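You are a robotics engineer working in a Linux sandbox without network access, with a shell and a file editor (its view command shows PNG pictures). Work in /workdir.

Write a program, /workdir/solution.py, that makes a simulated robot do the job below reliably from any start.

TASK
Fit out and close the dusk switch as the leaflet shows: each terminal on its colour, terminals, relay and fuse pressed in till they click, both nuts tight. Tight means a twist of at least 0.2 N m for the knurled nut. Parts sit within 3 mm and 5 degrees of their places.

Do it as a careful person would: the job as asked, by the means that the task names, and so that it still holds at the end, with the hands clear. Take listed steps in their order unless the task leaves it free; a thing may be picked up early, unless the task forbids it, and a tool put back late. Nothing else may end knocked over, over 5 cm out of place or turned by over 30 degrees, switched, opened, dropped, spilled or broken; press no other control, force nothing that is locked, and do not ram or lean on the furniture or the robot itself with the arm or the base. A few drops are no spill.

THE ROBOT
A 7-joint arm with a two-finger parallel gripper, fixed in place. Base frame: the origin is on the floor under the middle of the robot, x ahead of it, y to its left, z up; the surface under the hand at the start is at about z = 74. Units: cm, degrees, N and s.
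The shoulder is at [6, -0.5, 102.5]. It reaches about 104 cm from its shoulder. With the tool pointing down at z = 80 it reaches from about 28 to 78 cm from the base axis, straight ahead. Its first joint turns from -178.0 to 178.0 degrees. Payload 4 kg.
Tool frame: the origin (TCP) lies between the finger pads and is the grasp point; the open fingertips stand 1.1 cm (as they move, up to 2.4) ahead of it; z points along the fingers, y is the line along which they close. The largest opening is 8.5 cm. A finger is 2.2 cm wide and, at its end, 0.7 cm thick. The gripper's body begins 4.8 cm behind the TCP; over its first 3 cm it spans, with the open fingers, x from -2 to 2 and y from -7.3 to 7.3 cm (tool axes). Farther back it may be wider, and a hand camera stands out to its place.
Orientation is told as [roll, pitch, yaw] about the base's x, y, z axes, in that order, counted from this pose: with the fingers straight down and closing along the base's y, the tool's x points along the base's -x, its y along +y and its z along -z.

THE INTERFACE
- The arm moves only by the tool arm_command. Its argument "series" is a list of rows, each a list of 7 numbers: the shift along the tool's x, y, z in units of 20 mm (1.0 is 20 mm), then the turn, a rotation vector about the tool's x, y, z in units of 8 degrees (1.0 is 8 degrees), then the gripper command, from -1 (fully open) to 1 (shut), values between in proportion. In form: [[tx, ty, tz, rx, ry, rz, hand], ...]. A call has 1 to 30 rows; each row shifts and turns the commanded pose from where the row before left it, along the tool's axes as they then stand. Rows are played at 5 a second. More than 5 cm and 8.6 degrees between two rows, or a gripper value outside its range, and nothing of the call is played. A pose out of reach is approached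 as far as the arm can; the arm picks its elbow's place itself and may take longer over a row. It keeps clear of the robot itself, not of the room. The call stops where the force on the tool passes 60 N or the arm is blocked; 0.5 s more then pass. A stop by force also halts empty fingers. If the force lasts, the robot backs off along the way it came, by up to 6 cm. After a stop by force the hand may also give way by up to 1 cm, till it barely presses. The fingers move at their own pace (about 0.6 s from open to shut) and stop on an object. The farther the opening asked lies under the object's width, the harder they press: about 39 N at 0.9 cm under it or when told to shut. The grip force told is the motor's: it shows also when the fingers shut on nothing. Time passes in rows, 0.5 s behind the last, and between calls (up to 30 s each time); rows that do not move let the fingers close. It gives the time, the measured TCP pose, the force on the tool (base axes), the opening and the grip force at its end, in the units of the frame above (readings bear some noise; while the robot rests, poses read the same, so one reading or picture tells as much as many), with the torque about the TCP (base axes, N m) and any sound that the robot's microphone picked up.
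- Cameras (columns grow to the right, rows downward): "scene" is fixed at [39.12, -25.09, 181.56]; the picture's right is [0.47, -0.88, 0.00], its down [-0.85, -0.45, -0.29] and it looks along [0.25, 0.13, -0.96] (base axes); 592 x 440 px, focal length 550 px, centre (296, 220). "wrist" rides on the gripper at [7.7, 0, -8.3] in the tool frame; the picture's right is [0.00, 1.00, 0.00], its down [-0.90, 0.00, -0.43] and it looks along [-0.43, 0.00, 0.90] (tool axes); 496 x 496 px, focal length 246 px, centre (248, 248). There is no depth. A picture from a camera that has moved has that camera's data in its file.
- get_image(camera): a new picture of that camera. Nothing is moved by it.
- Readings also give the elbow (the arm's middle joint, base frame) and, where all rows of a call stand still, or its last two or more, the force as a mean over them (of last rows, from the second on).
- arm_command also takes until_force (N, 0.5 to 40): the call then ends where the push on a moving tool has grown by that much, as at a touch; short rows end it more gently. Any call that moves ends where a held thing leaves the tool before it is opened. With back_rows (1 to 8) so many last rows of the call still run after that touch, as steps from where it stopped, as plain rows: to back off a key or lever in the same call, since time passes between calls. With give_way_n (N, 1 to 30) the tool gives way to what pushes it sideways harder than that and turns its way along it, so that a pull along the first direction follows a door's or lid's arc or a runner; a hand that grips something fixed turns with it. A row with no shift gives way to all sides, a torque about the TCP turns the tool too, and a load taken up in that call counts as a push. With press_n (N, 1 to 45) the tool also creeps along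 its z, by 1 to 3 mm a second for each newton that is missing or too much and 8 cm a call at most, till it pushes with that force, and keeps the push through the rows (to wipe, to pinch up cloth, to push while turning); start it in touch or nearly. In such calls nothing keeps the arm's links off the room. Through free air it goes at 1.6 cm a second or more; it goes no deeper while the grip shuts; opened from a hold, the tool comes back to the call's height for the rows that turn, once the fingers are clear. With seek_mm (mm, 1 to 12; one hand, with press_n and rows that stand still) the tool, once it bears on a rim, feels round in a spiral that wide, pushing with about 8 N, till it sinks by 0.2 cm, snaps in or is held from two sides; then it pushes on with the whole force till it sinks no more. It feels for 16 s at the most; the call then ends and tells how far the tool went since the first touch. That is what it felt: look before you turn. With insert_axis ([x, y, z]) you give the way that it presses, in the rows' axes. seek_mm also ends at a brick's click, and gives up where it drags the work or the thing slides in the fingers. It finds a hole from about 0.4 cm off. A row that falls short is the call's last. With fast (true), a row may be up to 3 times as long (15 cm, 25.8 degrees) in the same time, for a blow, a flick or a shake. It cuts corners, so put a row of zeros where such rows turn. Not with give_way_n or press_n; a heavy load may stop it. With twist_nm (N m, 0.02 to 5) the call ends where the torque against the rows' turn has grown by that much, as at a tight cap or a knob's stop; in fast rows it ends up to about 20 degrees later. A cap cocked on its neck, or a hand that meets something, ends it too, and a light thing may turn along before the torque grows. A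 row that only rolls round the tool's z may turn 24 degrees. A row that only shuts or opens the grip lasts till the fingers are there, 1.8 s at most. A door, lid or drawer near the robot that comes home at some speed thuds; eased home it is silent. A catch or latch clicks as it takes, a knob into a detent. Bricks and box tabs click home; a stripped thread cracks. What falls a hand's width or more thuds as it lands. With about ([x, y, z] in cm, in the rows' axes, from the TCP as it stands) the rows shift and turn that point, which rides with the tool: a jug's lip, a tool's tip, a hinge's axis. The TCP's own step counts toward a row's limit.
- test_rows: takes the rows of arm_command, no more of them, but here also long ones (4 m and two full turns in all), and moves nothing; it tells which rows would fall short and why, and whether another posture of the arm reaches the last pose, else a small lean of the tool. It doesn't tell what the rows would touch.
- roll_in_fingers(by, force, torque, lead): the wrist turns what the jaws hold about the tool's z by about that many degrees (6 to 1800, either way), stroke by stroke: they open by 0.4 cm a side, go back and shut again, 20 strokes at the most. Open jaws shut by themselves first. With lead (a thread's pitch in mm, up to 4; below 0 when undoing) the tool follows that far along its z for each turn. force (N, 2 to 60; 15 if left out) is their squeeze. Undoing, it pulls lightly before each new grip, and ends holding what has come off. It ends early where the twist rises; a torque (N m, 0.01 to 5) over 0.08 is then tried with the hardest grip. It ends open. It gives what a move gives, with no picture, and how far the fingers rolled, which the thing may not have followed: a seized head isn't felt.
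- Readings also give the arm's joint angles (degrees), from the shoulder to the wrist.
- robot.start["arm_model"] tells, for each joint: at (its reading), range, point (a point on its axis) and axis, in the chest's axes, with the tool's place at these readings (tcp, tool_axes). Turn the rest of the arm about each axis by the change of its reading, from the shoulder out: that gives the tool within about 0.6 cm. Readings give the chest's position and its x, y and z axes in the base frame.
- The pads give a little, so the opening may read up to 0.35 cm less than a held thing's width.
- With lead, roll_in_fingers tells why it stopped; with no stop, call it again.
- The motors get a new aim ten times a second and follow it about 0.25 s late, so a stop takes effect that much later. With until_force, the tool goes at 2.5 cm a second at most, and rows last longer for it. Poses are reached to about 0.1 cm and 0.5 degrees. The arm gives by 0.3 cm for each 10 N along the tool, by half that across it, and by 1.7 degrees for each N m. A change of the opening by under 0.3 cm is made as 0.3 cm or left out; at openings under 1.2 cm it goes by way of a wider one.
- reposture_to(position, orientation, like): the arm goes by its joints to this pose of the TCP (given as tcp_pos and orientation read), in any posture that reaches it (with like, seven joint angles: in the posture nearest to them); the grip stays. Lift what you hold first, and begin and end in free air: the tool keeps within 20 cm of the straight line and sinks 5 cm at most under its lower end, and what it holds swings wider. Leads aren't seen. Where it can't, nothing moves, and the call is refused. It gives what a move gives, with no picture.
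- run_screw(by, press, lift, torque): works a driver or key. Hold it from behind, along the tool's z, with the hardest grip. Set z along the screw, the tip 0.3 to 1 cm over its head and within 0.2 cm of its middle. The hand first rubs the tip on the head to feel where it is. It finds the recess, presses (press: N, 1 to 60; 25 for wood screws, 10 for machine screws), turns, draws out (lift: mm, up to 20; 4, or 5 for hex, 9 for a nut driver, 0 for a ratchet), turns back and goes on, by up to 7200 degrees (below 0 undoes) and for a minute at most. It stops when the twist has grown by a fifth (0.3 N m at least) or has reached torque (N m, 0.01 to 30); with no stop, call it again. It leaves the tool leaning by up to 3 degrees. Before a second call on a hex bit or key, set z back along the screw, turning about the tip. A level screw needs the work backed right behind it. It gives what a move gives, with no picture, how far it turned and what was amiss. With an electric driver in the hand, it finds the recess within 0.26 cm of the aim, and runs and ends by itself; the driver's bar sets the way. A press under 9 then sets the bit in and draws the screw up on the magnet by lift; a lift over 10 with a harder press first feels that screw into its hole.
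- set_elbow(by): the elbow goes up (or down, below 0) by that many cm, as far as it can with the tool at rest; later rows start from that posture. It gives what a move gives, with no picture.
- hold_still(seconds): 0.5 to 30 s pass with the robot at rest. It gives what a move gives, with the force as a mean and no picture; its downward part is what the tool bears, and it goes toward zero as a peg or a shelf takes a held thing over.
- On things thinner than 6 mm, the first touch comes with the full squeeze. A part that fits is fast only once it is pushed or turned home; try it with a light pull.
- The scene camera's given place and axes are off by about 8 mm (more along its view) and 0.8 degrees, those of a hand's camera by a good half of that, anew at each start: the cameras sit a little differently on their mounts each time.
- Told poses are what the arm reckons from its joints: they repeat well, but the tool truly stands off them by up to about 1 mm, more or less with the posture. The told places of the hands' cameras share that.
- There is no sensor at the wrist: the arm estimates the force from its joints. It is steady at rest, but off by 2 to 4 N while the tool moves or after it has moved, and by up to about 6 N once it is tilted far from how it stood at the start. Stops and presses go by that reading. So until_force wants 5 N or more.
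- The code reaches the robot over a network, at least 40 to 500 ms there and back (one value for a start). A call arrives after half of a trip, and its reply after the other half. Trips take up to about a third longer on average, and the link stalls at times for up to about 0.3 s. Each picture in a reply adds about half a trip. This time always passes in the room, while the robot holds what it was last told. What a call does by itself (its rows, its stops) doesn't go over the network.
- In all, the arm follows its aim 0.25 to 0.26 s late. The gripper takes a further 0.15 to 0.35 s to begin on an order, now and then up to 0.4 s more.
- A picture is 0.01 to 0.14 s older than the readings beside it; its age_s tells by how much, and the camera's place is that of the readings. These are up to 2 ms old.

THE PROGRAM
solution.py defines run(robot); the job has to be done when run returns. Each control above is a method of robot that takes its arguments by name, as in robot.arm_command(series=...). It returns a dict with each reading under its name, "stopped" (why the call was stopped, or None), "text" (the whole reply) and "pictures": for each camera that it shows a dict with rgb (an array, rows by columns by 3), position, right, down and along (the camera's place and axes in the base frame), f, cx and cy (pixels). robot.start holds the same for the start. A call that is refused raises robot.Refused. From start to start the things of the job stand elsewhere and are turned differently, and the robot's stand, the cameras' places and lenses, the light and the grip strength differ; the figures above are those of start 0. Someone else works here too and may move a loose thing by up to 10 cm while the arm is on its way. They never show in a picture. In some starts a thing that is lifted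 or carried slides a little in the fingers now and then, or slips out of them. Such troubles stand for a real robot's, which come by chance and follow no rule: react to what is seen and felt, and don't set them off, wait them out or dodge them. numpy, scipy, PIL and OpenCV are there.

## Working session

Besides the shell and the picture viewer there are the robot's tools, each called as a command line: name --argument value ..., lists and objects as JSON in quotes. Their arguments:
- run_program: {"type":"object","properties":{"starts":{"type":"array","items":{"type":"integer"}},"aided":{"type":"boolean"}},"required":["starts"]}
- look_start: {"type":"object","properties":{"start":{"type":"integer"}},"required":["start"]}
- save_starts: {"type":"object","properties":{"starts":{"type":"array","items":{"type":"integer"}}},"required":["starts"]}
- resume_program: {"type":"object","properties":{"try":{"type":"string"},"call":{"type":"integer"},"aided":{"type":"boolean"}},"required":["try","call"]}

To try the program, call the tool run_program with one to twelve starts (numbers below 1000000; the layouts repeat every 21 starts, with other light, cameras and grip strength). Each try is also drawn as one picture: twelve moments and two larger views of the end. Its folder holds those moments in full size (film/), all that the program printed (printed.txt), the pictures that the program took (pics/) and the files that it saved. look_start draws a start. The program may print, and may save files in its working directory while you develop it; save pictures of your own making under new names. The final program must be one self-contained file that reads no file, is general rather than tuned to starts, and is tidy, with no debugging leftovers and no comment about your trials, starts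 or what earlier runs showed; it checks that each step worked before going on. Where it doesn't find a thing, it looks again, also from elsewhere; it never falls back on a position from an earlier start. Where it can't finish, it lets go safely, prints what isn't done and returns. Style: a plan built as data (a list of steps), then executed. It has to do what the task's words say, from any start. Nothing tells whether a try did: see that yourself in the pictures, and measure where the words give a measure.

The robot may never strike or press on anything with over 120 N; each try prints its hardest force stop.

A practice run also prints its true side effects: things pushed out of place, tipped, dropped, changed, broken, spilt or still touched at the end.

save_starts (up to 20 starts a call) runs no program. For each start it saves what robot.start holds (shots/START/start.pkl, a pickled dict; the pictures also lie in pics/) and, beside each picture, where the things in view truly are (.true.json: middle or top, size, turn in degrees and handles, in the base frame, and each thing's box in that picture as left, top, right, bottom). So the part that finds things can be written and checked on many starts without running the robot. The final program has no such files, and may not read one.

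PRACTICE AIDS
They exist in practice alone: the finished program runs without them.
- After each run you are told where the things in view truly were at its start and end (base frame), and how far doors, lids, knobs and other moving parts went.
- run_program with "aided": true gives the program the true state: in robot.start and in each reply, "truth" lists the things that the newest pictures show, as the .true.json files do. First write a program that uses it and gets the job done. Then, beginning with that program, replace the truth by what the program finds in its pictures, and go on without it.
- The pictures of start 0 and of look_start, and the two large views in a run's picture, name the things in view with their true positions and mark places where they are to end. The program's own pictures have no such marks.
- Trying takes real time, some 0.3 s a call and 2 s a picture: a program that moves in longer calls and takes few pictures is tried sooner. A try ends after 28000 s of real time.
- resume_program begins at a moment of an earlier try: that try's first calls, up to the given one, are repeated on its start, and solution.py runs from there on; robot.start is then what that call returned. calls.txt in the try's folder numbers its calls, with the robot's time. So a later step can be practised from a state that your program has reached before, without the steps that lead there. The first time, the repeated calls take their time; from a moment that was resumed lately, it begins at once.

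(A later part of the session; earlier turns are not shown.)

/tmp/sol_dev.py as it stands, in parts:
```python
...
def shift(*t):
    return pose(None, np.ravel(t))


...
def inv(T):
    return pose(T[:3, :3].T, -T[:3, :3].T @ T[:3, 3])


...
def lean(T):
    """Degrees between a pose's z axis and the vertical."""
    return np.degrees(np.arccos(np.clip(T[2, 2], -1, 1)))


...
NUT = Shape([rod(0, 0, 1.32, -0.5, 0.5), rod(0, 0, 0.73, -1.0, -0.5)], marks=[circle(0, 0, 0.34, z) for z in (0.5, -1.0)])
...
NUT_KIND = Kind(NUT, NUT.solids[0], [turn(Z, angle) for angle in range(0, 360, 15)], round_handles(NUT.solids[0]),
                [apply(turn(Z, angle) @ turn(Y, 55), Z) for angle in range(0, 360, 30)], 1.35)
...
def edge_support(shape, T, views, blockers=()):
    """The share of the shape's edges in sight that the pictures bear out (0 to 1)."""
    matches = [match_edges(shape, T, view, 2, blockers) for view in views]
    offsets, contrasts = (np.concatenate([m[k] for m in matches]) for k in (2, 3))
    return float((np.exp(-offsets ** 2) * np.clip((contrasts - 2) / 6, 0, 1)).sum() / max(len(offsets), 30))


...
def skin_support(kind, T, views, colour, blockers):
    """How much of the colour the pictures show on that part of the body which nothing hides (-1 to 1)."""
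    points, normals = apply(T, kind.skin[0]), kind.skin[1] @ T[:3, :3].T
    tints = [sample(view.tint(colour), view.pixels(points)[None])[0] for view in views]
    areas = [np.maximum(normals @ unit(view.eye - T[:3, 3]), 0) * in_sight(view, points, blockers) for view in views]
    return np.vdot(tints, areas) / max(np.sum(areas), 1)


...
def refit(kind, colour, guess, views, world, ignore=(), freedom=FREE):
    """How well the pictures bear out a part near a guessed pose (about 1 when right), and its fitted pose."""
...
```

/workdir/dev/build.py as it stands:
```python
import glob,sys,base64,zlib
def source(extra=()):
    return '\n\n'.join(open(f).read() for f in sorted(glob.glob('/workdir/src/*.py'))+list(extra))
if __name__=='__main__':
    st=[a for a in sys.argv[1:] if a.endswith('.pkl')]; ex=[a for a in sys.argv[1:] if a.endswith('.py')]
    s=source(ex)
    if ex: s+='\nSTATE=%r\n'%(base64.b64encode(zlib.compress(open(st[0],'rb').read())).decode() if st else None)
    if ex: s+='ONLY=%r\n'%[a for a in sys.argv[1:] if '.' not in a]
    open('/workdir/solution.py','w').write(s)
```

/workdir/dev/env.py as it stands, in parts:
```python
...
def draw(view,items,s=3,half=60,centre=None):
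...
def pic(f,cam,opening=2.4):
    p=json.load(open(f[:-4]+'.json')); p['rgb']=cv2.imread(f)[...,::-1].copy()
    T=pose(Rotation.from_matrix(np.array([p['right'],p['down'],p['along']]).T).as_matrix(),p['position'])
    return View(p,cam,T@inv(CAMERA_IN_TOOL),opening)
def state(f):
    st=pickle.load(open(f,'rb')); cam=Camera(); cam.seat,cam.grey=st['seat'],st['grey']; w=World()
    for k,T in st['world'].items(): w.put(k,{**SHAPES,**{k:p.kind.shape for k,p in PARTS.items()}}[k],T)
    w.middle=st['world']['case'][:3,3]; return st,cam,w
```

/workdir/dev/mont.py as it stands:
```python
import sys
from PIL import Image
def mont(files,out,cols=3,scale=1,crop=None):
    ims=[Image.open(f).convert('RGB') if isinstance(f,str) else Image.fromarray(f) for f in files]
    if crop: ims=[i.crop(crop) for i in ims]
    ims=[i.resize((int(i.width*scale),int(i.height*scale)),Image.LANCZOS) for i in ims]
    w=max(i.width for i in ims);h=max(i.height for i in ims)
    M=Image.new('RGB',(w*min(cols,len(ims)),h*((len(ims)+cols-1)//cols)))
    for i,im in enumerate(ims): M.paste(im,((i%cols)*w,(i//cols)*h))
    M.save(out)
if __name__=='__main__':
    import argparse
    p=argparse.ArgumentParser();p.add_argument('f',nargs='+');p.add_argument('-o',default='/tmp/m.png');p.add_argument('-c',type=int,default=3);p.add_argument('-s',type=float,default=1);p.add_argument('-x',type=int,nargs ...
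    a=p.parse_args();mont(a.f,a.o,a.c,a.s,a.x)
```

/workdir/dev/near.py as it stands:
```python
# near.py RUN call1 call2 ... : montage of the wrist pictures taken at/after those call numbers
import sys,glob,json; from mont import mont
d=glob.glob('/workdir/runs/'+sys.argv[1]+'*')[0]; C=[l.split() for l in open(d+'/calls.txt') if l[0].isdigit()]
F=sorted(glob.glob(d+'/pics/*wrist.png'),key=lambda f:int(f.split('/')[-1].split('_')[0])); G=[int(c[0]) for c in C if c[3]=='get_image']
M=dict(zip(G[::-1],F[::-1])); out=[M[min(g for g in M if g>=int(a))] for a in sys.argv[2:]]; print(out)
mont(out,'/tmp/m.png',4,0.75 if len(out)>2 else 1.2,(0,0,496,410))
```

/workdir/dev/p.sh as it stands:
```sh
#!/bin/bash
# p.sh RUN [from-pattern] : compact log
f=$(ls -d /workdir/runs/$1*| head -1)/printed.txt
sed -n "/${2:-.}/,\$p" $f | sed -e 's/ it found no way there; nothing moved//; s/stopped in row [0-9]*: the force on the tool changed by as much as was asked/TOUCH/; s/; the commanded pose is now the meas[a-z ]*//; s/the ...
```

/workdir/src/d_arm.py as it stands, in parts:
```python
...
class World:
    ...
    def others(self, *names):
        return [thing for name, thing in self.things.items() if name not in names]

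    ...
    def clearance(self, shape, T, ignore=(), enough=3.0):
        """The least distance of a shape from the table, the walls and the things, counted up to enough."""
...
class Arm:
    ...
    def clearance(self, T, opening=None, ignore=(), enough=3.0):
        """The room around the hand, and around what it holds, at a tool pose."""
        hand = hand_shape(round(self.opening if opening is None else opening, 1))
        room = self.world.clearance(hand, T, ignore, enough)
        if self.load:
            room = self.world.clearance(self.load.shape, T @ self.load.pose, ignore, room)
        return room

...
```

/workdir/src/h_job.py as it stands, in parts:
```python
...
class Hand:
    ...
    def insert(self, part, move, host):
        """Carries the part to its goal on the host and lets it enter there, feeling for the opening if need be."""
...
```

```bash
cd /workdir; ls -la --time-style=full-iso runs/019_*/printed.txt; W=190 dev/p.sh 019_start3 | grep -v "^ #.*arm_ \[" | grep -v " sight \|goal tool" | head -120
```

```text
-rw-r--r-- 1 agent agent  9864 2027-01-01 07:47:13.607151255 +0000 runs/019_start1/printed.txt
-rw-r--r-- 1 agent agent 15625 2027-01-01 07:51:01.643215543 +0000 runs/019_start2/printed.txt
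-rw-r--r-- 1 agent agent 19361 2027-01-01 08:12:25.027206496 +0000 runs/019_start3/printed.txt
-rw-r--r-- 1 agent agent  7420 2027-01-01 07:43:03.339409803 +0000 runs/019_start4/printed.txt
#37 inspect lid m0.96/2 d[0.01 0.02 -0.05] lean0.0 true[-0.12 -0.19 0.1] tilt0
#37 round: case support 0.61 [0.05 0.39] missing all
#47 identify yellow [57.2 3.2 75.7] yellowT lean90 true[0.04 -0.12 0.02] tilt90
#58 identify yellow [54.8 -26.8 74.9] first nut lean39 true[-0.1 -0.16 0.16] tilt41
#68 identify yellow [80.8 -27.2 75.7] second nut lean46 true[-0.03 -0.15 0.15] tilt46
#77 identify black [69.2 20.8 74.9] blackT lean90 true[0.09 -0.18 0.07] tilt90
#100 identify black [65.2 -26. 75.7] first grommet lean90 true[0.01 -0.18 0.02] tilt90
#112 identify black [56.8 -32. 75.7] second grommet lean0 true[-0.05 -0.13 0.09] tilt0
#122 identify red [77.2 6.8 74.9] redT lean90 true[0.04 -0.12 0.07] tilt90
#131 identify blue [80. 11.2 75.7] relay lean90 true[0.11 -0.2 0.05] tilt90
#140 identify green [61.2 -0.4 74.9] fuse lean90 true[0.1 -0.16 0.] tilt90
{'yellow': -0.4, 'black': -2.1, 'red': -3.8} []
== survey #140 clock 414 cpu 43
#146 inspect blackT m1.04/2 d[0.01 0.01 0.02] lean90.6 true[0.08 -0.19 0.04] tilt90
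plan blackT at[68.92 20.39 75.46] lean91 w2.6/3.8/3.8 tilt 2>0 goal[45. -17.59 74.6] lean90 1s
#179 inspect blackT m1.01/2 d[-0. 0.06 -0.03] lean90.0 true[-0. -0.18 0.03] tilt90
plan blackT at[45. -17.52 74.57] lean90 w2.6/3.8/3.8 tilt 25>65 goal[45. -17.59 75.5] lean0 0s
 #201 arm_ {'until_force': 7} [44.19 -19.79 76.77] F [3. 3. 1.] w 2.6 TOUCH
#210 inspect blackT m0.99/2 d[-0. -0.02 -0.15] lean0.0 true[-0.05 -0.06 0.01] tilt0
plan blackT at[45.05 -17.64 75.49] lean0 w1.2/2.4/2.4 tilt 0>0 goal[65.41 -14.9 77.02] lean0 FINAL 0s
 #245 arm_ {'until_force': 8} [65.41 -14.96 79.26] F [-0. 1. 3.] w 1.2 
 #246 arm_ {'press_n': 15} [65.42 -14.96 79.24] F [-5. 1. 14.] w 1.2 
 #247 arm_ {'press_n': 22} [65.41 -14.96 79.15] F [-8. 2. 22.] w 1.2 heard: snap
== blackT #249 clock 614 cpu 46
#256 inspect redT m1.08/2 d[0. 0.03 0.02] lean90.0 true[0.04 -0.15 0.05] tilt90
plan redT at[76.36 6.55 75.45] lean90 w2.6/3.8/3.8 tilt 0>0 goal[45. -17.59 74.6] lean90 1s
#285 inspect redT m1.16/2 d[0.03 0.01 0.11] lean90.0 true[-0.03 -0.2 -0.08] tilt90
plan redT at[45.03 -17.6 74.68] lean90 w2.6/3.8/3.8 tilt 25>65 goal[45. -17.59 75.5] lean0 1s
 #309 arm_ {'until_force': 7} [44.17 -19.63 76.67] F [2. 3. 1.] w 2.6 TOUCH
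#318 inspect redT m1.14/2 d[0.04 -0.02 -0.25] lean0.0 true[-0.04 -0.11 0.03] tilt0
plan redT at[45.04 -17.59 75.47] lean0 w2.6/3.8/3.8 tilt 0>0 goal[67.05 -14.61 76.98] lean0 FINAL 1s
 #358 arm_ {'until_force': 8} [67.73 -14.63 79.09] F [0. 2. 4.] w 2.6 
 #359 arm_ {'press_n': 15} [67.74 -14.64 79.08] F [-5. 2. 15.] w 2.6 
 #360 arm_ {'press_n': 22} [67.74 -14.64 79.07] F [-8. 3. 22.] w 2.6 
 #361 arm_ {'press_n': 30} [67.69 -14.62 78.98] F [-10. 4. 30.] w 2.6 heard: snap
== redT #363 clock 830 cpu 49
#369 inspect yellowT m0.96/2 d[-0.02 0. -0.03] lean90.0 true[0.06 -0.12 0.05] tilt90
plan yellowT at[57.24 3.32 75.45] lean90 w2.6/3.8/3.8 tilt 25>65 goal[45. -14.59 75.5] lean0 1s
#401 inspect yellowT m0.96/2 d[-0.02 -0.04 -0.16] lean0.0 true[-0.06 -0.14 0.06] tilt0
plan yellowT at[44.96 -14.66 75.44] lean0 w2.6/3.8/3.8 tilt 0>0 goal[63.76 -15.17 76.98] lean0 FINAL 1s
 #435 arm_ {'until_force': 8} [63.13 -15.29 80.32] F [2. 0. 4.] w 2.6 
 #436 arm_ {'press_n': 15} [63.15 -15.3 80.3] F [-2. 1. 15.] w 2.6 
 #437 arm_ {'press_n': 22} [63.16 -15.31 80.29] F [-4. 2. 22.] w 2.6 
 #438 arm_ {'press_n': 30} [63.18 -15.28 80.13] F [-7. 2. 29.] w 2.6 heard: snap
== yellowT #440 clock 990 cpu 52
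#446 inspect relay m1.04/2 d[0.03 0.01 0.05] lean90.0 true[0.09 -0.21 0.01] tilt90
plan relay at[79.59 11.11 75.99] lean90 w2.9/3.8/3.5 tilt 5>5 goal[42. 24.41 75.08] lean90 PINCH 1s
 hold 2.68 2.8587344067524296 44.0
 hold 2.68 2.8587344067524296 43.9
#469 inspect relay m1.08/2 d[0.09 0.04 -0.09] lean90.0 true[0.1 -0.07 0.08] tilt90
plan relay at[42.1 24.47 75.02] lean90 w2.6/3.8/3.8 tilt 25>65 goal[42. 24.41 76.38] lean0 0s
#503 inspect relay m0.97/2 d[0.07 -0.11 -0.17] lean0.0 true[0.08 -0.01 0.15] tilt0
plan relay at[42.12 24.31 76.25] lean0 w2.2/3.4/3.4 tilt 0>0 goal[60.64 -17.13 78.05] lean0 FINAL 0s
 #536 arm_ {'until_force': 8} [60.55 -17.13 81.12] F [-0. 1. 2.] w 2.2 TOUCH
 #537 arm_ {'press_n': 12, 'seek_mm': 3} [60.53 -17.14 80.77] F [-3. 1. 9.] w 2.2 went: [0.01, 0.0, -0.31]
 #538 arm_ {'press_n': 15} [60.55 -17.18 80.76] F [-6. 2. 15.] w 2.2 
 #539 arm_ {'press_n': 22} [60.58 -17.18 80.69] F [-8. 3. 22.] w 2.2 
 #540 arm_ {'press_n': 30} [60.59 -17.16 80.19] F [-10. 3. 28.] w 2.2 heard: snap
== relay #542 clock 1210 cpu 55
#549 inspect fuse m1.04/2 d[0.07 -0.03 -0.05] lean90.0 true[0.03 -0.13 0.05] tilt90
plan fuse at[61.51 -0.46 75.25] lean90 w2.9/4.1/4.1 tilt 60>30 goal[72.47 6. 77.08] lean0 1s
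 #578 arm_ {'until_force': 8} [70.79 6.05 79.16] F [1. 0. 0.] w 2.88 
#586 inspect fuse m1.09/2 d[0.1 -0.03 0.01] lean0.0 true[0.04 -0.13 0.06] tilt0
plan fuse at[72.56 6.03 77.05] lean0 w2.9/4.1/4.1 tilt 0>0 goal[60.1 -13.43 77.75] lean0 FINAL 1s
 #621 arm_ {'until_force': 8} [59.99 -12.96 81.1] F [0. 1. 2.] w 2.88 TOUCH
 #622 arm_ {'press_n': 12, 'seek_mm': 3} [60. -12.96 80.75] F [4. 2. 5.] w 2.88 went: [-0.02, -0.02, -0.3]
 #623 arm_ {'press_n': 15} [59.99 -12.96 80.73] F [0. 3. 15.] w 2.88 
 #624 arm_ {'press_n': 22} [59.99 -12.97 80.24] F [-2. 3. 22.] w 2.88 heard: snap
== fuse #626 clock 1403 cpu 58
#633 inspect first grommet m1.00/2 d[0.03 0.02 -0.05] lean90.0 true[-0.02 -0.2 0.07] tilt90
plan first grommet at[65.42 -25.9 75.13] lean90 w1.3/2.5/2.5 tilt 0>0 goal[45. -17.59 75.2] lean90 1s
#663 inspect first grommet m1.03/2 d[0.01 -0.07 -0.04] lean90.0 true[0. -0.24 0.1] tilt90
plan first grommet at[45. -17.66 75.1] lean90 w1.3/2.5/2.5 tilt 50>40 goal[45. -17.59 74.98] lean0 1s
#693 inspect first grommet m1.08/2 d[-0.05 0.14 -0.17] lean0.0 true[0.04 -0.14 0.1] tilt0
plan first grommet at[44.96 -17.46 74.9] lean0 w1.3/2.5/1.9 tilt 0>0 goal[56.67 -16.26 76.82] lean0 FINAL 1s
 #721 arm_ {'until_force': 8} [56.63 -16.18 78.55] F [2. 0. 0.] w 1.24 
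#729 inspect first grommet m0.98/2 d[-0.05 -0. 0.03] lean0.0 incase[6.82 0.02 3.05] yaw-0.5 true[0. -0.24 0.08] tilt0
== first grommet #729 clock 1590 cpu 62
#736 inspect second grommet m1.00/2 d[0.04 0.08 -0.08] lean0.0 true[-0.1 -0.21 0.17] tilt0
plan second grommet at[57. -31.79 75.73] lean0 w1.3/2.5/1.7 tilt 0>0 goal[70.06 -14.15 76.82] lean0 FINAL 1s
 #773 arm_ {'until_force': 8} [70.06 -14.18 78.61] F [1. 0. -1.] w 1.24 
#781 inspect second grommet m0.92/2 d[-0.04 0.09 0.06] lean0.0 incase[-6.79 -0.06 3.08] yaw179.7 true[-0.06 -0.14 0.06] tilt0
== second grommet #781 clock 1678 cpu 64
#787 inspect lid m1.13/2 d[0.01 -0.03 -0.01] lean0.0 true[-0.12 -0.16 0.12] tilt0
plan lid at[63.32 -49.64 74.78] lean0 w3.2/4.4/4.4 tilt 15>15 goal[36. -32.59 74.] lean0 0s
#816 inspect lid m0.99/2 d[0.02 -0.05 0.02] lean0.0 true[-0.06 -0.17 0.07] tilt0
plan lid at[35.96 -32.63 73.93] lean0 w3.2/4.4/4.4 tilt 0>0 goal[63.35 -15.3 77.87] lean0 FINAL 0s
 #850 arm_ {'until_force': 8} [63.3 -15.35 83.25] F [3. 3. 0.] w 3.2 
#858 inspect lid m0.86/2 d[-0.04 -0.04 0.05] lean0.0 incase[0.03 0.09 4.07] yaw-179.7 true[-0.05 -0.2 0.08] tilt0
== lid #858 clock 1815 cpu 66
#866 inspect first nut m1.15/2 d[-0.01 -0.01 0.03] lean41.8 true[-0.09 -0.15 0.12] tilt41
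plan first nut at[54.75 -26.79 75.17] lean42 w2.6/3.8/3.8 tilt 27>15 goal[42. -23.59 75.] lean0 0s
#895 inspect first nut m0.97/2 d[0.08 0.06 0.01] lean0.0 true[-0.06 -0.23 -0.] tilt0
plan first nut at[42.16 -23.57 74.95] lean0 w2.6/3.8/3.8 tilt 0>0 goal[64.2 -20.74 81.56] lean0 FINAL 0s
 #934 arm_ {'until_force': 8} [64.1 -20.81 84.08] F [2. 1. -1.] w 2.52 TOUCH
 #935 roll {'by': 1800, 'force': 15, 'torque': 0.35, 'lead': 1.0} [64.22 -20.77 83.73] F [2. 1. -1.] w 3.84 fingers rolled: 930.0 / strokes: 6
 #936 roll {'by': 1800, 'force': 15, 'torque': 0.35, 'lead': 1.0} [64.19 -20.84 83.47] F [1. 1. 0.] w 3.8 fingers rolled: 720.0 / strokes: 5
 #937 roll {'by': 1800, 'force': 15, 'torque': 0.35, 'lead': 1.0} [64.1 -20.84 83.18] F [1. 2. 1.] w 3.8 fingers rolled: 501.0 / strokes: 5 / stopped: the twist at the wrist rose to the torq
 #938 roll {'by': 1800, 'force': 15, 'torque': 0.35, 'lead': 1.0} [64.08 -20.87 83.2] F [2. 2. -0.] w 3.8 fingers rolled: 1.0 / strokes: 2 / stopped: the twist at the wrist rose to the torqu
#986 identify yellow [64. -20.94 81.42] no
#986 inspect first nut GONE from [64. -20.94 81.42]
Trouble: the first nut isn't in its place
#1000 round: case support 0.69 [0.13 0.75] missing ['first nut']
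#1009 round: case support 0.71 [0.11 0.07] missing ['first nut']
#1018 identify yellow [71.2 -28.4 74.9] no
#1042 round: case support 0.76 [0.1 0.3] missing ['first nut']
#1052 identify yellow [71.6 -20.8 76.5] no
Trouble: the first nut isn't where it was
#1066 round: case support 0.71 [0.12 0.69] missing ['first nut']
#1075 round: case support 0.73 [0.14 0.14] missing ['first nut']
#1084 identify yellow [71.2 -28.4 74.9] no
#1108 round: case support 0.75 [0.1 0.3] missing ['first nut']
#1118 identify yellow [71.2 -20.8 76.5] no
Trouble: the first nut isn't where it was
#1132 round: case support 0.72 [0.12 0.68] missing ['first nut']
#1141 round: case support 0.72 [0.14 0.15] missing ['first nut']
#1150 identify yellow [71.6 -28.4 74.9] no
#1174 round: case support 0.75 [0.09 0.32] missing ['first nut']
#1184 identify yellow [71.6 -20.8 76.5] no
Trouble: the first nut isn't where it was
```

```bash
cd /workdir/dev; python3 near.py 019_start3 943 947 950 954 958 962 966 970; ls ../runs/019_start3/state*; grep -n "" ../runs/019_start3/calls.txt | sed -n 940,990p | cut -c1-100
```

```text
['/workdir/runs/019_start3/pics/1002_wrist.png', '/workdir/runs/019_start3/pics/1005_wrist.png', '/workdir/runs/019_start3/pics/1008_wrist.png', '/workdir/runs/019_start3/pics/1014_wrist.png', '/workdir/runs/019_start3/pics/1017_wrist.png', '/workdir/runs/019_start3/pics/1021_wrist.png', '/workdir/runs/019_start3/pics/1024_wrist.png', '/workdir/runs/019_start3/pics/1028_wrist.png']
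../runs/019_start3/state_140.pkl
../runs/019_start3/state_249.pkl
../runs/019_start3/state_363.pkl
../runs/019_start3/state_440.pkl
../runs/019_start3/state_542.pkl
../runs/019_start3/state_626.pkl
../runs/019_start3/state_729.pkl
../runs/019_start3/state_781.pkl
../runs/019_start3/state_858.pkl
940:940 2153.3 s arm_command
941:941 2155.9 s reposture_to
942:942 2157.6 s reposture_to
943:943 2158.7 s arm_command
944:944 2159.2 s get_image
945:945 2165.4 s reposture_to
946:946 2166.6 s arm_command
947:947 2167.1 s get_image
948:948 2169.6 s reposture_to
949:949 2170.8 s arm_command
950:950 2171.3 s get_image
951:951 2173.2 s reposture_to
952:952 2174.4 s arm_command
953:953 2174.8 s get_image
954:954 2178.7 s reposture_to
955:955 2179.8 s arm_command
956:956 2180.3 s get_image
957:957 2185.0 s reposture_to
958:958 2186.3 s arm_command
959:959 2186.7 s get_image
960:960 2190.9 s reposture_to
961:961 2192.6 s reposture_to
962:962 2193.8 s arm_command
963:963 2194.2 s get_image
964:964 2197.4 s reposture_to
965:965 2198.7 s arm_command
966:966 2199.1 s get_image
967:967 2204.7 s reposture_to
968:968 2206.3 s reposture_to
969:969 2207.5 s arm_command
970:970 2207.9 s get_image
971:971 2210.4 s reposture_to
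972:972 2211.5 s arm_command
973:973 2211.9 s get_image
974:974 2213.9 s reposture_to
975:975 2215.0 s arm_command
976:976 2215.6 s get_image
977:977 2219.5 s reposture_to
978:978 2220.7 s arm_command
979:979 2221.1 s get_image
980:980 2225.8 s reposture_to
981:981 2226.9 s arm_command
982:982 2227.4 s get_image
983:983 2231.6 s reposture_to
984:984 2233.3 s reposture_to
985:985 2234.5 s arm_command
986:986 2235.0 s get_image
987:987 2236.5 s arm_command
988:988 2238.3 s arm_command
989:989 2241.0 s reposture_to
990:990 2242.2 s arm_command
```

View /tmp/m.png

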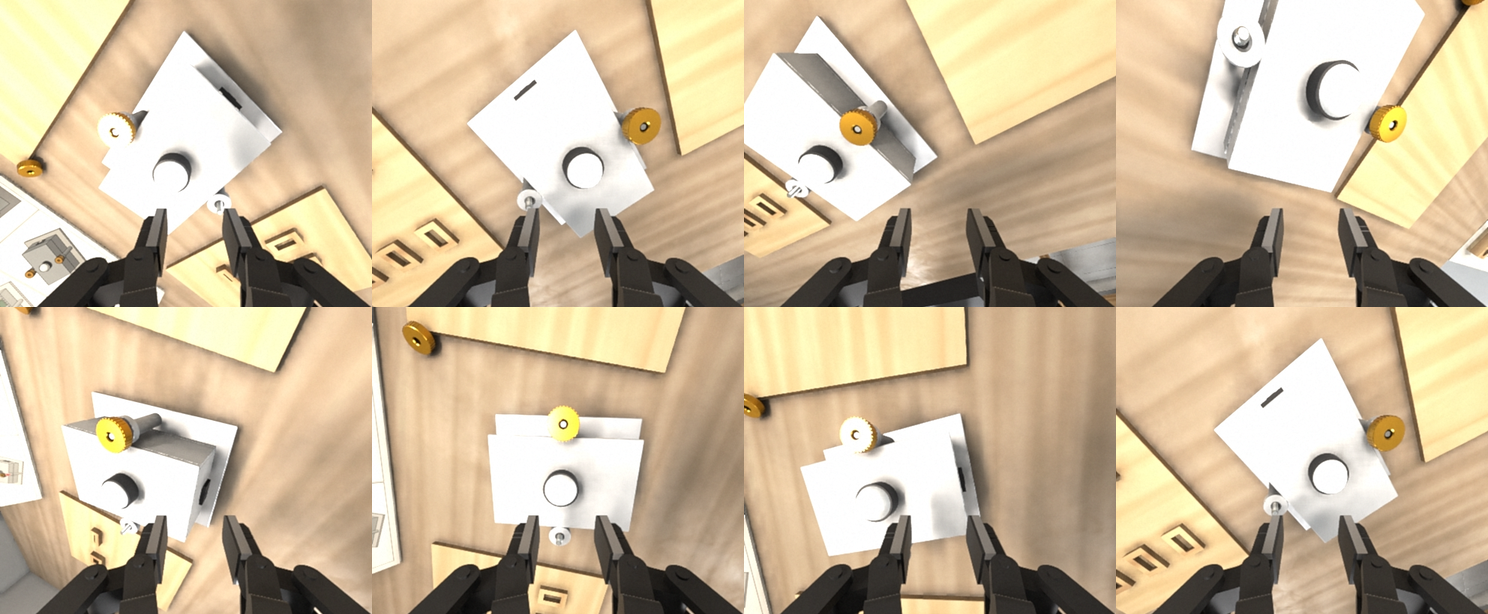

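```bash
cd /workdir/dev; cat > /tmp/t1.py <<'EOF'
import sys; sys.path.insert(0,'/workdir/dev')
from env import *
st,cam,w=state('../runs/019_start3/state_858.pkl'); del w.things['first nut']
V=[pic(f'../runs/019_start3/pics/{n}_wrist.png',cam,3.8) for n in (1002,1005,1008,1014,1017,1021)]
g=shift(64,-20.94,81.42)
print(cam.grey)
for n in (2,3,6):
    m,T=refit(NUT_KIND,'yellow',g,V[:n],w); bl=[t for t in w.others() if t.name in('case','lid')]
    print(n,m,T[:3,3],lean(T),'edge',[round(edge_support(NUT,T,[v],bl),2) for v in V],'skin',[round(skin_support(NUT_KIND,T,[v],'yellow',bl),2) for v in V],'clear',w.clearance(NUT,T),(inv(w.things['case'].pose)@T)[:3,3])
cv2.imwrite('/tmp/m.png',np.vstack([np.hstack([draw(v,[(NUT,T)],5,40) for v in V[k:k+3]]) for k in (0,3)])[...,::-1])
EOF
python3 /tmp/t1.py
```

```text
[190.35 185.4  179.89]
2 0.7523048637882419 [ 64.19 -20.75  81.7 ] 1.9100485059994765 edge [0.58, 0.81, 0.43, 0.65, 0.61, 0.73] skin [np.float64(-0.8), np.float64(0.64), np.float64(0.63), np.float64(0.73), np.float64(0.68), np.float64(-0.1)] clear -0.24856661524748525 [0.01 5.61 7.84]
3 0.8574526590168192 [ 64.15 -20.79  81.65] 3.156214341548353 edge [0.54, 0.79, 0.6, 0.74, 0.53, 0.67] skin [np.float64(-0.81), np.float64(0.66), np.float64(0.71), np.float64(0.75), np.float64(0.7), np.float64(-0.1)] clear -0.2024529076788406 [0.06 5.65 7.79]
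6 0.8790349140363763 [ 64.16 -20.76  81.67] 1.0408502594878963 edge [0.57, 0.76, 0.5, 0.79, 0.69, 0.72] skin [np.float64(-0.8), np.float64(0.66), np.float64(0.69), np.float64(0.76), np.float64(0.71), np.float64(-0.11)] clear -0.2172619376495657 [0.04 5.61 7.81]
```

View /tmp/m.png

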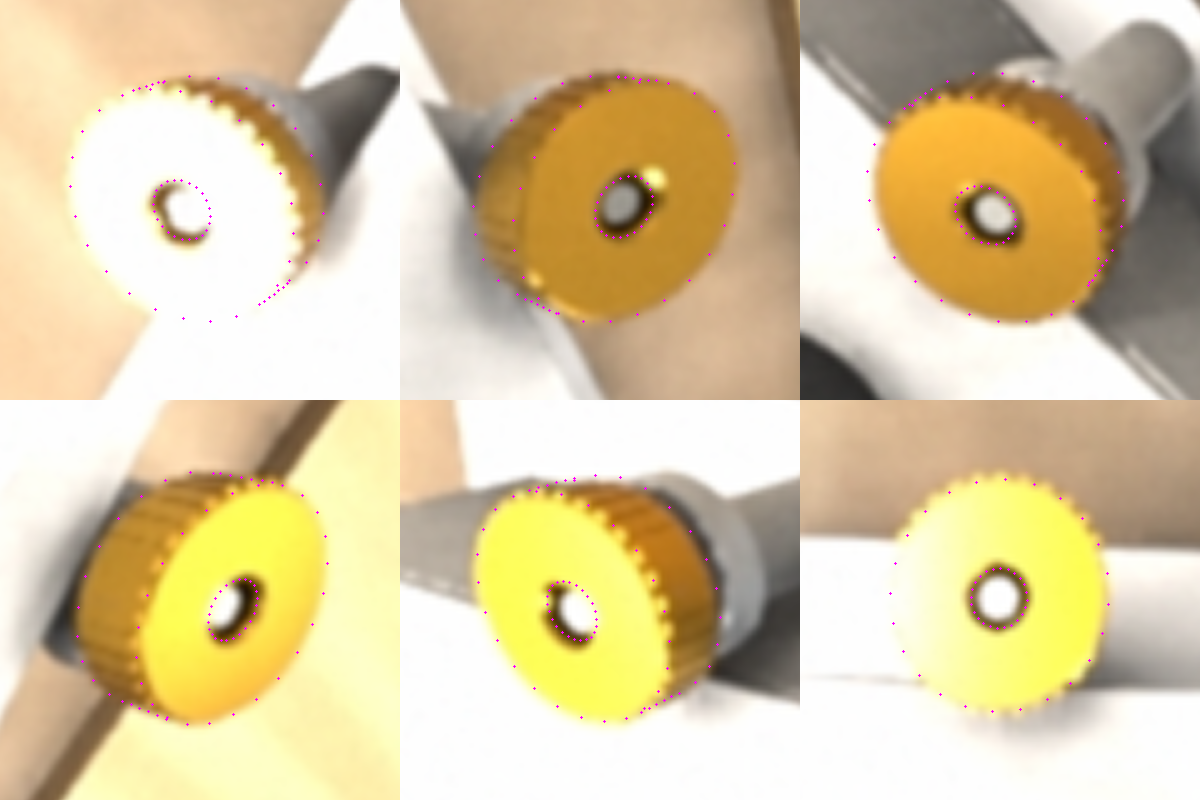

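```bash
cd /workdir; for s in 1 2 4; do echo "=== $s"; W=170 dev/p.sh 019_start$s | sed '/^Traceback/,$d' | grep -v "^ #.*arm_ \[" | grep -v " sight \|goal tool\|press_n': 15}.* w [0-9.]* *$" ; done
```

```text
=== 1
#37 inspect lid m0.99/2 d[0.01 -0.02 0.01] lean0.0 true[-0.03 -0.01 0.05] tilt0
#37 round: case support 0.88 [0.04 0.05] missing all
#46 identify yellow [47.6 18.8 74.9] yellowT lean90 true[-0.02 -0.01 -0.04] tilt90
#55 identify yellow [50.4 -32.4 74.9] first nut lean0 true[0.03 -0.03 0.02] tilt0
#64 identify yellow [66. -40. 74.9] second nut lean39 true[0.03 -0.06 -0.] tilt40
#74 identify black [64. 12.8 75.7] blackT lean90 true[-0.02 -0.03 0.01] tilt90
#84 identify black [59.6 -38. 75.7] first grommet lean0 true[0.04 -0.02 0.] tilt0
#93 identify black [57.2 -30.8 74.9] second grommet lean0 true[0.01 -0.03 0.02] tilt0
#103 identify red [64.4 31.6 75.7] redT lean90 true[-0.09 -0.04 -0.03] tilt90
#112 identify blue [48. 10.8 74.9] relay lean88 true[-0.05 -0.07 -0.04] tilt90
#121 identify green [73.2 30.4 74.9] fuse lean90 true[-0.09 0.01 -0.07] tilt90
{'yellow': -0.4, 'black': -2.1, 'red': -3.8} []
== survey #121 clock 301 cpu 19
#127 inspect blackT m1.13/2 d[0.01 0.02 0.04] lean90.0 true[-0.03 -0.05 -0.03] tilt90
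plan blackT at[64.13 12.85 75.53] lean90 w3.0/4.2/4.2 tilt 0>0 goal[48. -5.92 74.6] lean90 1s
#158 inspect blackT m1.13/2 d[0.02 0.03 0.05] lean90.0 true[0.02 -0.05 -0.06] tilt90
plan blackT at[47.98 -5.95 74.66] lean90 w2.6/3.8/3.8 tilt 25>65 goal[48. -5.92 75.5] lean0 0s
 #170 repo [37.79 -6.04 82.47] F [-1. 0. 0.] w 1.56 stopped: the held thing left the tool
Trouble: the arm didn't arrive: the held thing left the tool
#184 round: case support 0.87 [0.04 0.02] missing ['blackT']
#194 identify black [47.2 9.2 74.9] no
#204 identify black [41.6 3.2 74.9] blackT lean90 true[-0.04 0. -0.03] tilt90
#211 inspect blackT m1.08/2 d[-0.01 0.01 -0.01] lean90.0 true[-0.03 -0. -0.03] tilt90
plan blackT at[41.73 1.6 74.63] lean90 w2.6/3.8/3.8 tilt 25>65 goal[48. -5.92 75.5] lean0 0s
#243 inspect blackT m1.02/2 d[0.02 0.04 0.09] lean0.0 true[-0.04 0.02 -0.05] tilt0
plan blackT at[48.04 -5.92 75.55] lean0 w1.2/2.4/2.4 tilt 0>0 goal[67.84 -2.02 77.09] lean0 FINAL 0s
 #272 arm_ {'until_force': 8} [67.85 -2.06 79.27] F [-0. -3. 4.] w 1.2 
 #274 arm_ {'press_n': 22} [67.81 -2.08 79.17] F [-8. -3. 19.] w 1.2 heard: snap
== blackT #276 clock 641 cpu 26
#283 inspect redT m1.25/2 d[-0.01 0.01 0.01] lean90.0 true[-0.08 -0.05 -0.04] tilt90
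plan redT at[64.38 31.55 75.54] lean90 w2.6/3.8/3.8 tilt 25>65 goal[39. 27.08 75.5] lean0 1s
#314 inspect redT m1.16/2 d[0. 0.05 0.04] lean0.0 true[0. -0.03 -0.04] tilt0
plan redT at[39. 27.13 75.54] lean0 w2.6/3.8/3.8 tilt 0>0 goal[69.4 -1.36 77.07] lean0 FINAL 1s
 #347 arm_ {'until_force': 8} [70.04 -1.13 79.17] F [-0. -1. 2.] w 2.59 
 #349 arm_ {'press_n': 22} [70.05 -1.13 79.15] F [-7. -2. 22.] w 2.59 
 #350 arm_ {'press_n': 30} [70.03 -1.12 79.05] F [-12. -2. 30.] w 2.59 heard: snap
== redT #352 clock 761 cpu 28
#359 inspect yellowT m1.20/2 d[0.02 0.03 -0.] lean90.0 true[-0.04 -0.03 -0.04] tilt90
plan yellowT at[47.64 19.03 74.64] lean90 w3.0/4.2/4.2 tilt 20>20 goal[39. 27.08 74.6] lean90 1s
#396 inspect yellowT m1.23/2 d[-0.17 -0.04 -0.07] lean90.0 true[-0.04 -0.03 -0.04] tilt90
plan yellowT at[38.84 27.03 74.64] lean90 w2.6/3.8/3.8 tilt 25>65 goal[39. 27.08 75.5] lean0 1s
#426 inspect yellowT m1.18/2 d[0. 0.03 -0.01] lean0.0 true[-0.06 -0.02 -0.02] tilt0
plan yellowT at[38.96 27.12 75.52] lean0 w2.6/3.8/3.8 tilt 0>0 goal[66.22 -2.69 77.08] lean0 FINAL 1s
 #466 arm_ {'until_force': 8} [65.78 -2.87 80.16] F [-1. -1. 1.] w 2.59 
 #468 arm_ {'press_n': 22} [65.79 -2.9 80.13] F [-10. -0. 22.] w 2.59 
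 #469 arm_ {'press_n': 30} [65.8 -2.86 79.93] F [-14. -0. 30.] w 2.59 heard: snap
== yellowT #471 clock 958 cpu 32
#479 inspect relay m1.16/2 d[0.03 -0.06 -0.04] lean89.8 true[-0.08 -0.01 -0.02] tilt90
plan relay at[48.36 11.38 75.52] lean90 w2.6/3.8/3.8 tilt 41>55 goal[48. -5.92 76.38] lean0 1s
=== 2
#37 inspect lid m0.91/2 d[-0.07 0. 0.1] lean0.0 true[0. -0.03 0.06] tilt0
#37 round: case support 0.82 [0.03 0.12] missing all
#47 identify yellow [74. 9.6 74.9] yellowT lean90 true[0.03 0.01 0.03] tilt90
#58 identify yellow [58.8 -30.4 74.9] first nut lean0 true[0.01 0.01 0.01] tilt0
#67 identify yellow [49.2 -22.4 74.9] second nut lean16 true[-0.01 -0.02 0.03] tilt17
#76 identify black [49.6 12.8 74.9] blackT lean90 true[0.04 -0.02 0.03] tilt90
#87 identify black [70. -22. 74.9] first grommet lean90 true[0.03 -0.05 -0.07] tilt90
#97 identify black [68.4 -30.4 74.9] second grommet lean0 true[-0.03 0.02 0.05] tilt0
#107 identify red [76. 26.8 74.9] no
#116 identify blue [74.8 20. 75.7] relay lean90 true[-0.04 -0.05 0.03] tilt90
#125 identify green [64. 19.6 74.9] fuse lean90 true[-0.05 0.02 -0.07] tilt90
#134 round: case support 0.83 [0.04 0.01] missing ['redT']
#144 identify red [69.2 24.8 74.9] redT lean90 true[0.02 0.01 -0.] tilt90
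{'yellow': -0.4, 'black': -2.1, 'red': -3.8} []
== survey #144 clock 298 cpu 19
#150 inspect blackT m1.02/2 d[0.01 -0.01 0.03] lean90.0 true[0.02 -0.01 0.01] tilt90
plan blackT at[49.88 12.71 75.49] lean90 w2.6/3.8/3.8 tilt 25>65 goal[39. 27.87 75.5] lean0 1s
#180 inspect blackT m1.07/2 d[0.04 0.01 0.] lean0.0 true[-0.04 -0.05 -0.01] tilt0
plan blackT at[39.04 27.85 75.51] lean0 w1.2/2.4/2.4 tilt 0>0 goal[65.05 -8.85 77.04] lean0 FINAL 0s
 #221 arm_ {'until_force': 8} [65.01 -8.77 79.85] F [1. 1. -1.] w 1.21 TOUCH
 #222 arm_ {'press_n': 12, 'seek_mm': 3} [64.8 -8.8 79.28] F [1. 2. 1.] w 1.21 went: [-0.21, -0.01, 0.01] / stopped in row 2: it sank and bears again, or is held from two
 #224 arm_ {'press_n': 22} [64.83 -8.78 79.24] F [-8. 3. 22.] w 1.21 
 #225 arm_ {'press_n': 30} [64.83 -8.78 79.23] F [-12. 3. 30.] w 1.21 
 #228 repo [64.85 -8.88 87.13] F [0. 2. -1.] w 2.35 
 #234 arm_ {'until_force': 8} [64.89 -8.8 81.15] F [1. 2. 1.] w 0.0 TOUCH
 #235 arm_ {'press_n': 25} [64.94 -8.82 81.12] F [-7. 3. 26.] w 0.0 
 #236 arm_ {'press_n': 35} [64.94 -8.83 81.03] F [-11. 3. 34.] w 0.0 heard: snap
== blackT #238 clock 443 cpu 21
#245 inspect redT m1.14/2 d[0.03 -0.03 0.02] lean90.0 true[-0.02 0.04 -0.03] tilt90
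plan redT at[69.02 24.96 75.53] lean90 w3.0/4.2/4.2 tilt 0>0 goal[39. 27.87 74.6] lean90 1s
 #266 arm_ {'until_force': 7} [39.45 29.16 76.81] F [3. 2. 1.] w 2.99 TOUCH
#274 inspect redT m1.13/2 d[0.15 0.38 -0.88] lean90.0 true[-0.07 0.03 0.04] tilt90
plan redT at[39.17 28.27 74.56] lean90 w2.6/3.8/3.8 tilt 25>65 goal[39. 27.87 75.5] lean0 1s
#307 inspect redT m1.16/2 d[0.09 0.01 0.02] lean0.0 true[-0.06 -0.06 0.02] tilt0
plan redT at[39.06 27.86 75.48] lean0 w2.6/3.8/3.8 tilt 0>0 goal[63.61 -9.76 77.04] lean0 FINAL 1s
 #335 arm_ {'until_force': 8} [63.07 -10.08 79.23] F [0. 0. 4.] w 2.6 
 #337 arm_ {'press_n': 22} [63.06 -10.13 79.1] F [-7. 3. 21.] w 2.6 heard: snap
== redT #339 clock 601 cpu 24
#346 inspect yellowT m1.15/2 d[-0.01 0.04 0.09] lean90.0 true[0.04 -0.04 -0.06] tilt90
plan yellowT at[73.36 9.94 75.56] lean90 w2.6/3.8/3.8 tilt 25>65 goal[48. -2.13 75.5] lean0 1s
#380 inspect yellowT m1.11/2 d[0. -0.04 -0.1] lean0.0 true[0.03 -0.02 0.03] tilt0
plan yellowT at[47.97 -2.18 75.47] lean0 w2.6/3.8/3.8 tilt 0>0 goal[66.42 -7.9 77.02] lean0 FINAL 1s
 #414 arm_ {'until_force': 8} [66.88 -7.6 80.39] F [1. 1. 2.] w 2.6 
 #416 arm_ {'press_n': 22} [66.92 -7.61 80.37] F [-6. 2. 22.] w 2.6 
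 #417 arm_ {'press_n': 30} [67.09 -7.54 80.23] F [-7. 2. 30.] w 2.6 
 #420 repo [66.58 -7.85 86.98] F [1. 2. 2.] w 3.81 
 #426 arm_ {'until_force': 8} [66.6 -7.84 81.14] F [1. -0. 1.] w 0.0 TOUCH
 #427 arm_ {'press_n': 25} [66.76 -7.75 81.1] F [-5. 3. 24.] w 0.0 
 #428 arm_ {'press_n': 35} [66.76 -7.75 81.09] F [-10. 3. 35.] w 0.0 
 #429 arm_ {'press_n': 45} [66.76 -7.75 81.08] F [-15. 4. 45.] w 0.0 
Trouble: the yellowT didn't click
#445 round: case support 0.85 [0.1 0.23] missing []
#452 inspect yellowT m0.89/2 d[-0.19 -0.09 0.18] lean0.0 incase[-0.38 -0.03 3.3] yaw179.3 true[0.01 0.07 -0.04] tilt0
 #466 repo [66.61 -7.83 87.03] F [1. 1. 0.] w 3.81 
 #472 arm_ {'until_force': 8} [66.6 -7.8 81.13] F [1. 0. 2.] w 0.0 TOUCH
 #473 arm_ {'press_n': 25} [66.77 -7.72 81.09] F [-4. 1. 24.] w 0.0 
 #474 arm_ {'press_n': 35} [66.77 -7.71 81.07] F [-9. 2. 35.] w 0.0 
 #475 arm_ {'press_n': 45} [66.76 -7.71 81.06] F [-14. 2. 45.] w 0.0 
Trouble: the yellowT didn't click
#491 round: case support 0.84 [0.09 0.22] missing []
#498 inspect yellowT m0.91/2 d[-0.2 -0.11 0.13] lean0.0 incase[-0.36 -0.04 3.28] yaw179.3 true[-0.01 -0.03 -0.02] tilt0
 #512 repo [66.64 -7.91 86.97] F [2. 1. 0.] w 3.81 
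 #518 arm_ {'until_force': 8} [66.68 -7.83 81.13] F [1. 1. -1.] w 0.0 TOUCH
 #519 arm_ {'press_n': 25} [66.85 -7.77 81.08] F [-6. 3. 25.] w 0.0 
 #520 arm_ {'press_n': 35} [66.84 -7.76 81.07] F [-11. 4. 36.] w 0.0 
 #521 arm_ {'press_n': 45} [66.84 -7.76 81.05] F [-15. 4. 46.] w 0.0 
== yellowT #523 clock 919 cpu 30
#530 inspect relay m1.06/2 d[0.02 -0.01 -0.02] lean90.0 true[-0.05 -0.05 0.05] tilt90
plan relay at[74.3 19.97 75.95] lean90 w2.6/3.8/3.8 tilt 0>0 goal[39. 27.87 75.08] lean90 1s
#561 inspect relay m1.10/2 d[0.24 -0.16 0.07] lean90.0 true[-0.04 -0.01 0.] tilt90
plan relay at[39.24 27.7 75.1] lean90 w2.6/3.8/3.8 tilt 65>25 goal[39. 27.87 76.38] lean0 0s
#592 inspect relay m1.09/2 d[-0. 0.07 -0.07] lean0.0 true[-0.09 0.01 0.05] tilt0
plan relay at[38.99 27.89 76.35] lean0 w2.2/3.4/3.4 tilt 0>0 goal[68.39 -4.85 78.11] lean0 FINAL 0s
 #634 arm_ {'until_force': 8} [68.47 -4.79 81.26] F [1. 1. 3.] w 2.2 TOUCH
 #635 arm_ {'press_n': 12, 'seek_mm': 3} [68.41 -4.81 80.91] F [2. 1. 5.] w 2.2 went: [-0.05, -0.01, -0.31]
 #637 arm_ {'press_n': 22} [68.42 -4.83 80.77] F [-3. 2. 22.] w 2.2 
 #638 arm_ {'press_n': 30} [68.44 -4.84 80.33] F [-7. 4. 32.] w 2.2 heard: snap
== relay #640 clock 1093 cpu 33
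#647 inspect fuse m1.20/2 d[0.02 -0.04 -0.04] lean90.0 true[-0.07 0.06 -0.03] tilt90
plan fuse at[63.91 19.35 75.33] lean90 w2.9/3.5/3.5 tilt 5>5 goal[39. 27.87 74.42] lean90 1s
#687 inspect fuse m1.20/2 d[0.04 0.03 -0.01] lean90.0 true[0.01 0.02 -0.03] tilt90
plan fuse at[39.02 27.93 74.43] lean90 w2.9/4.1/4.1 tilt 0>0 goal[39. 27.87 74.42] lean90 1s
 #710 arm_ {'until_force': 7} [38.71 27.96 76.7] F [1. -1. 1.] w 2.88 TOUCH
#718 inspect fuse m1.23/2 d[-0.08 0.03 -0.07] lean90.0 true[-0.07 -0.04 -0.03] tilt90
plan fuse at[38.89 27.91 74.43] lean90 w2.9/4.1/4.1 tilt 60>30 goal[67.74 12.78 77.08] lean0 1s
=== 4
#37 inspect lid m0.98/2 d[-0.02 0.08 0.11] lean0.0 true[0.03 -0.01 0.11] tilt0
#37 round: case support 0.87 [0.03 0.03] missing all
#46 identify yellow [52.8 -16.8 74.9] first nut lean44 true[0.09 0.07 0.04] tilt44
#56 identify yellow [65.6 11.2 74.9] yellowT lean90 true[0.02 0.08 0.01] tilt90
#66 identify yellow [68.8 -21.6 76.5] second nut lean0 true[0.06 -0.01 0.07] tilt0
#75 identify black [78.8 22. 74.9] blackT lean99 true[0.03 0.09 0.08] tilt98
#84 identify black [58.4 -23.6 74.9] first grommet lean0 true[0.03 0.01 0.06] tilt0
#93 identify black [51.6 -26.4 74.9] second grommet lean0 true[0.07 0. 0.04] tilt0
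#103 identify red [68.4 10.8 74.9] redT lean90 true[0.03 0.02 0.] tilt90
#112 identify blue [75.2 30.8 75.7] relay lean90 true[0.03 0.1 0.06] tilt90
#121 identify green [70.4 33.2 74.9] fuse lean90 true[0.03 0.08 -0.02] tilt90
{'yellow': -0.4, 'black': -2.1, 'red': -3.8} []
== survey #121 clock 270 cpu 21
#127 inspect blackT m1.09/2 d[-0.01 -0.01 0.01] lean98.2 true[0.04 0.1 0.07] tilt98
plan blackT at[78.56 22.1 75.33] lean98 w3.0/4.2/4.2 tilt 14>40 goal[39. -28.98 74.6] lean90 1s
#157 inspect blackT m1.10/2 d[-0.08 0. -0.1] lean90.0 true[0.1 0.07 0.07] tilt90
plan blackT at[38.9 -28.97 74.53] lean90 w2.6/3.8/3.8 tilt 25>65 goal[39. -28.98 75.5] lean0 0s
#188 inspect blackT m1.01/2 d[-0.03 -0.06 0.06] lean0.0 true[0.04 0. 0.02] tilt0
plan blackT at[38.96 -29. 75.48] lean0 w1.2/2.4/2.4 tilt 0>0 goal[56.61 -3.81 77.08] lean0 FINAL 0s
 #217 arm_ {'until_force': 8} [56.62 -3.82 79.15] F [-3. -0. 4.] w 1.21 
 #219 arm_ {'press_n': 22} [56.59 -3.82 79.05] F [-8. -0. 22.] w 1.21 heard: snap
== blackT #221 clock 428 cpu 23
#228 inspect redT m1.23/2 d[0. -0. -0.03] lean90.4 true[0.03 0.02 0.04] tilt90
plan redT at[67.97 10.98 75.46] lean90 w3.0/4.2/4.2 tilt 14>15 goal[39. 28.02 74.6] lean90 1s
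#257 inspect redT m1.17/2 d[-0.01 -0. 0.04] lean90.0 true[0.02 0.05 -0.] tilt90
plan redT at[38.98 28.05 74.6] lean90 w2.6/3.8/3.8 tilt 25>65 goal[39. 28.02 75.5] lean0 1s
#287 inspect redT m1.18/2 d[-0.06 -0.01 0.04] lean0.0 true[0.04 0.04 0.01] tilt0
plan redT at[38.96 28.06 75.49] lean0 w2.6/3.8/3.8 tilt 0>0 goal[56.62 -5.5 77.06] lean0 FINAL 1s
 #300 repo [53.49 8.91 84.02] F [-0. -0. -0.] w 1.56 stopped: the held thing left the tool
Trouble: the arm didn't arrive: the held thing left the tool
#314 round: case support 0.88 [0.01 0.03] missing ['redT']
#326 identify red [48.8 9.2 74.9] redT lean90 true[0.05 0.04 0.02] tilt90
#332 inspect redT m1.25/2 d[-0.01 0.02 0.03] lean90.0 true[0.06 0.02 -0.01] tilt90
plan redT at[48.54 8.48 74.61] lean90 w3.0/4.2/4.2 tilt 5>5 goal[39. 28.02 74.6] lean90 1s
 #352 arm_ {'until_force': 7} [39.23 28.73 77.06] F [-1. 1. 1.] w 2.99 TOUCH
#360 inspect redT m1.19/2 d[0.11 0.12 -0.92] lean90.0 true[0. 0.04 0.03] tilt90
plan redT at[39.1 28.16 74.57] lean90 w2.6/3.8/3.8 tilt 25>65 goal[39. 28.02 75.5] lean0 1s
```

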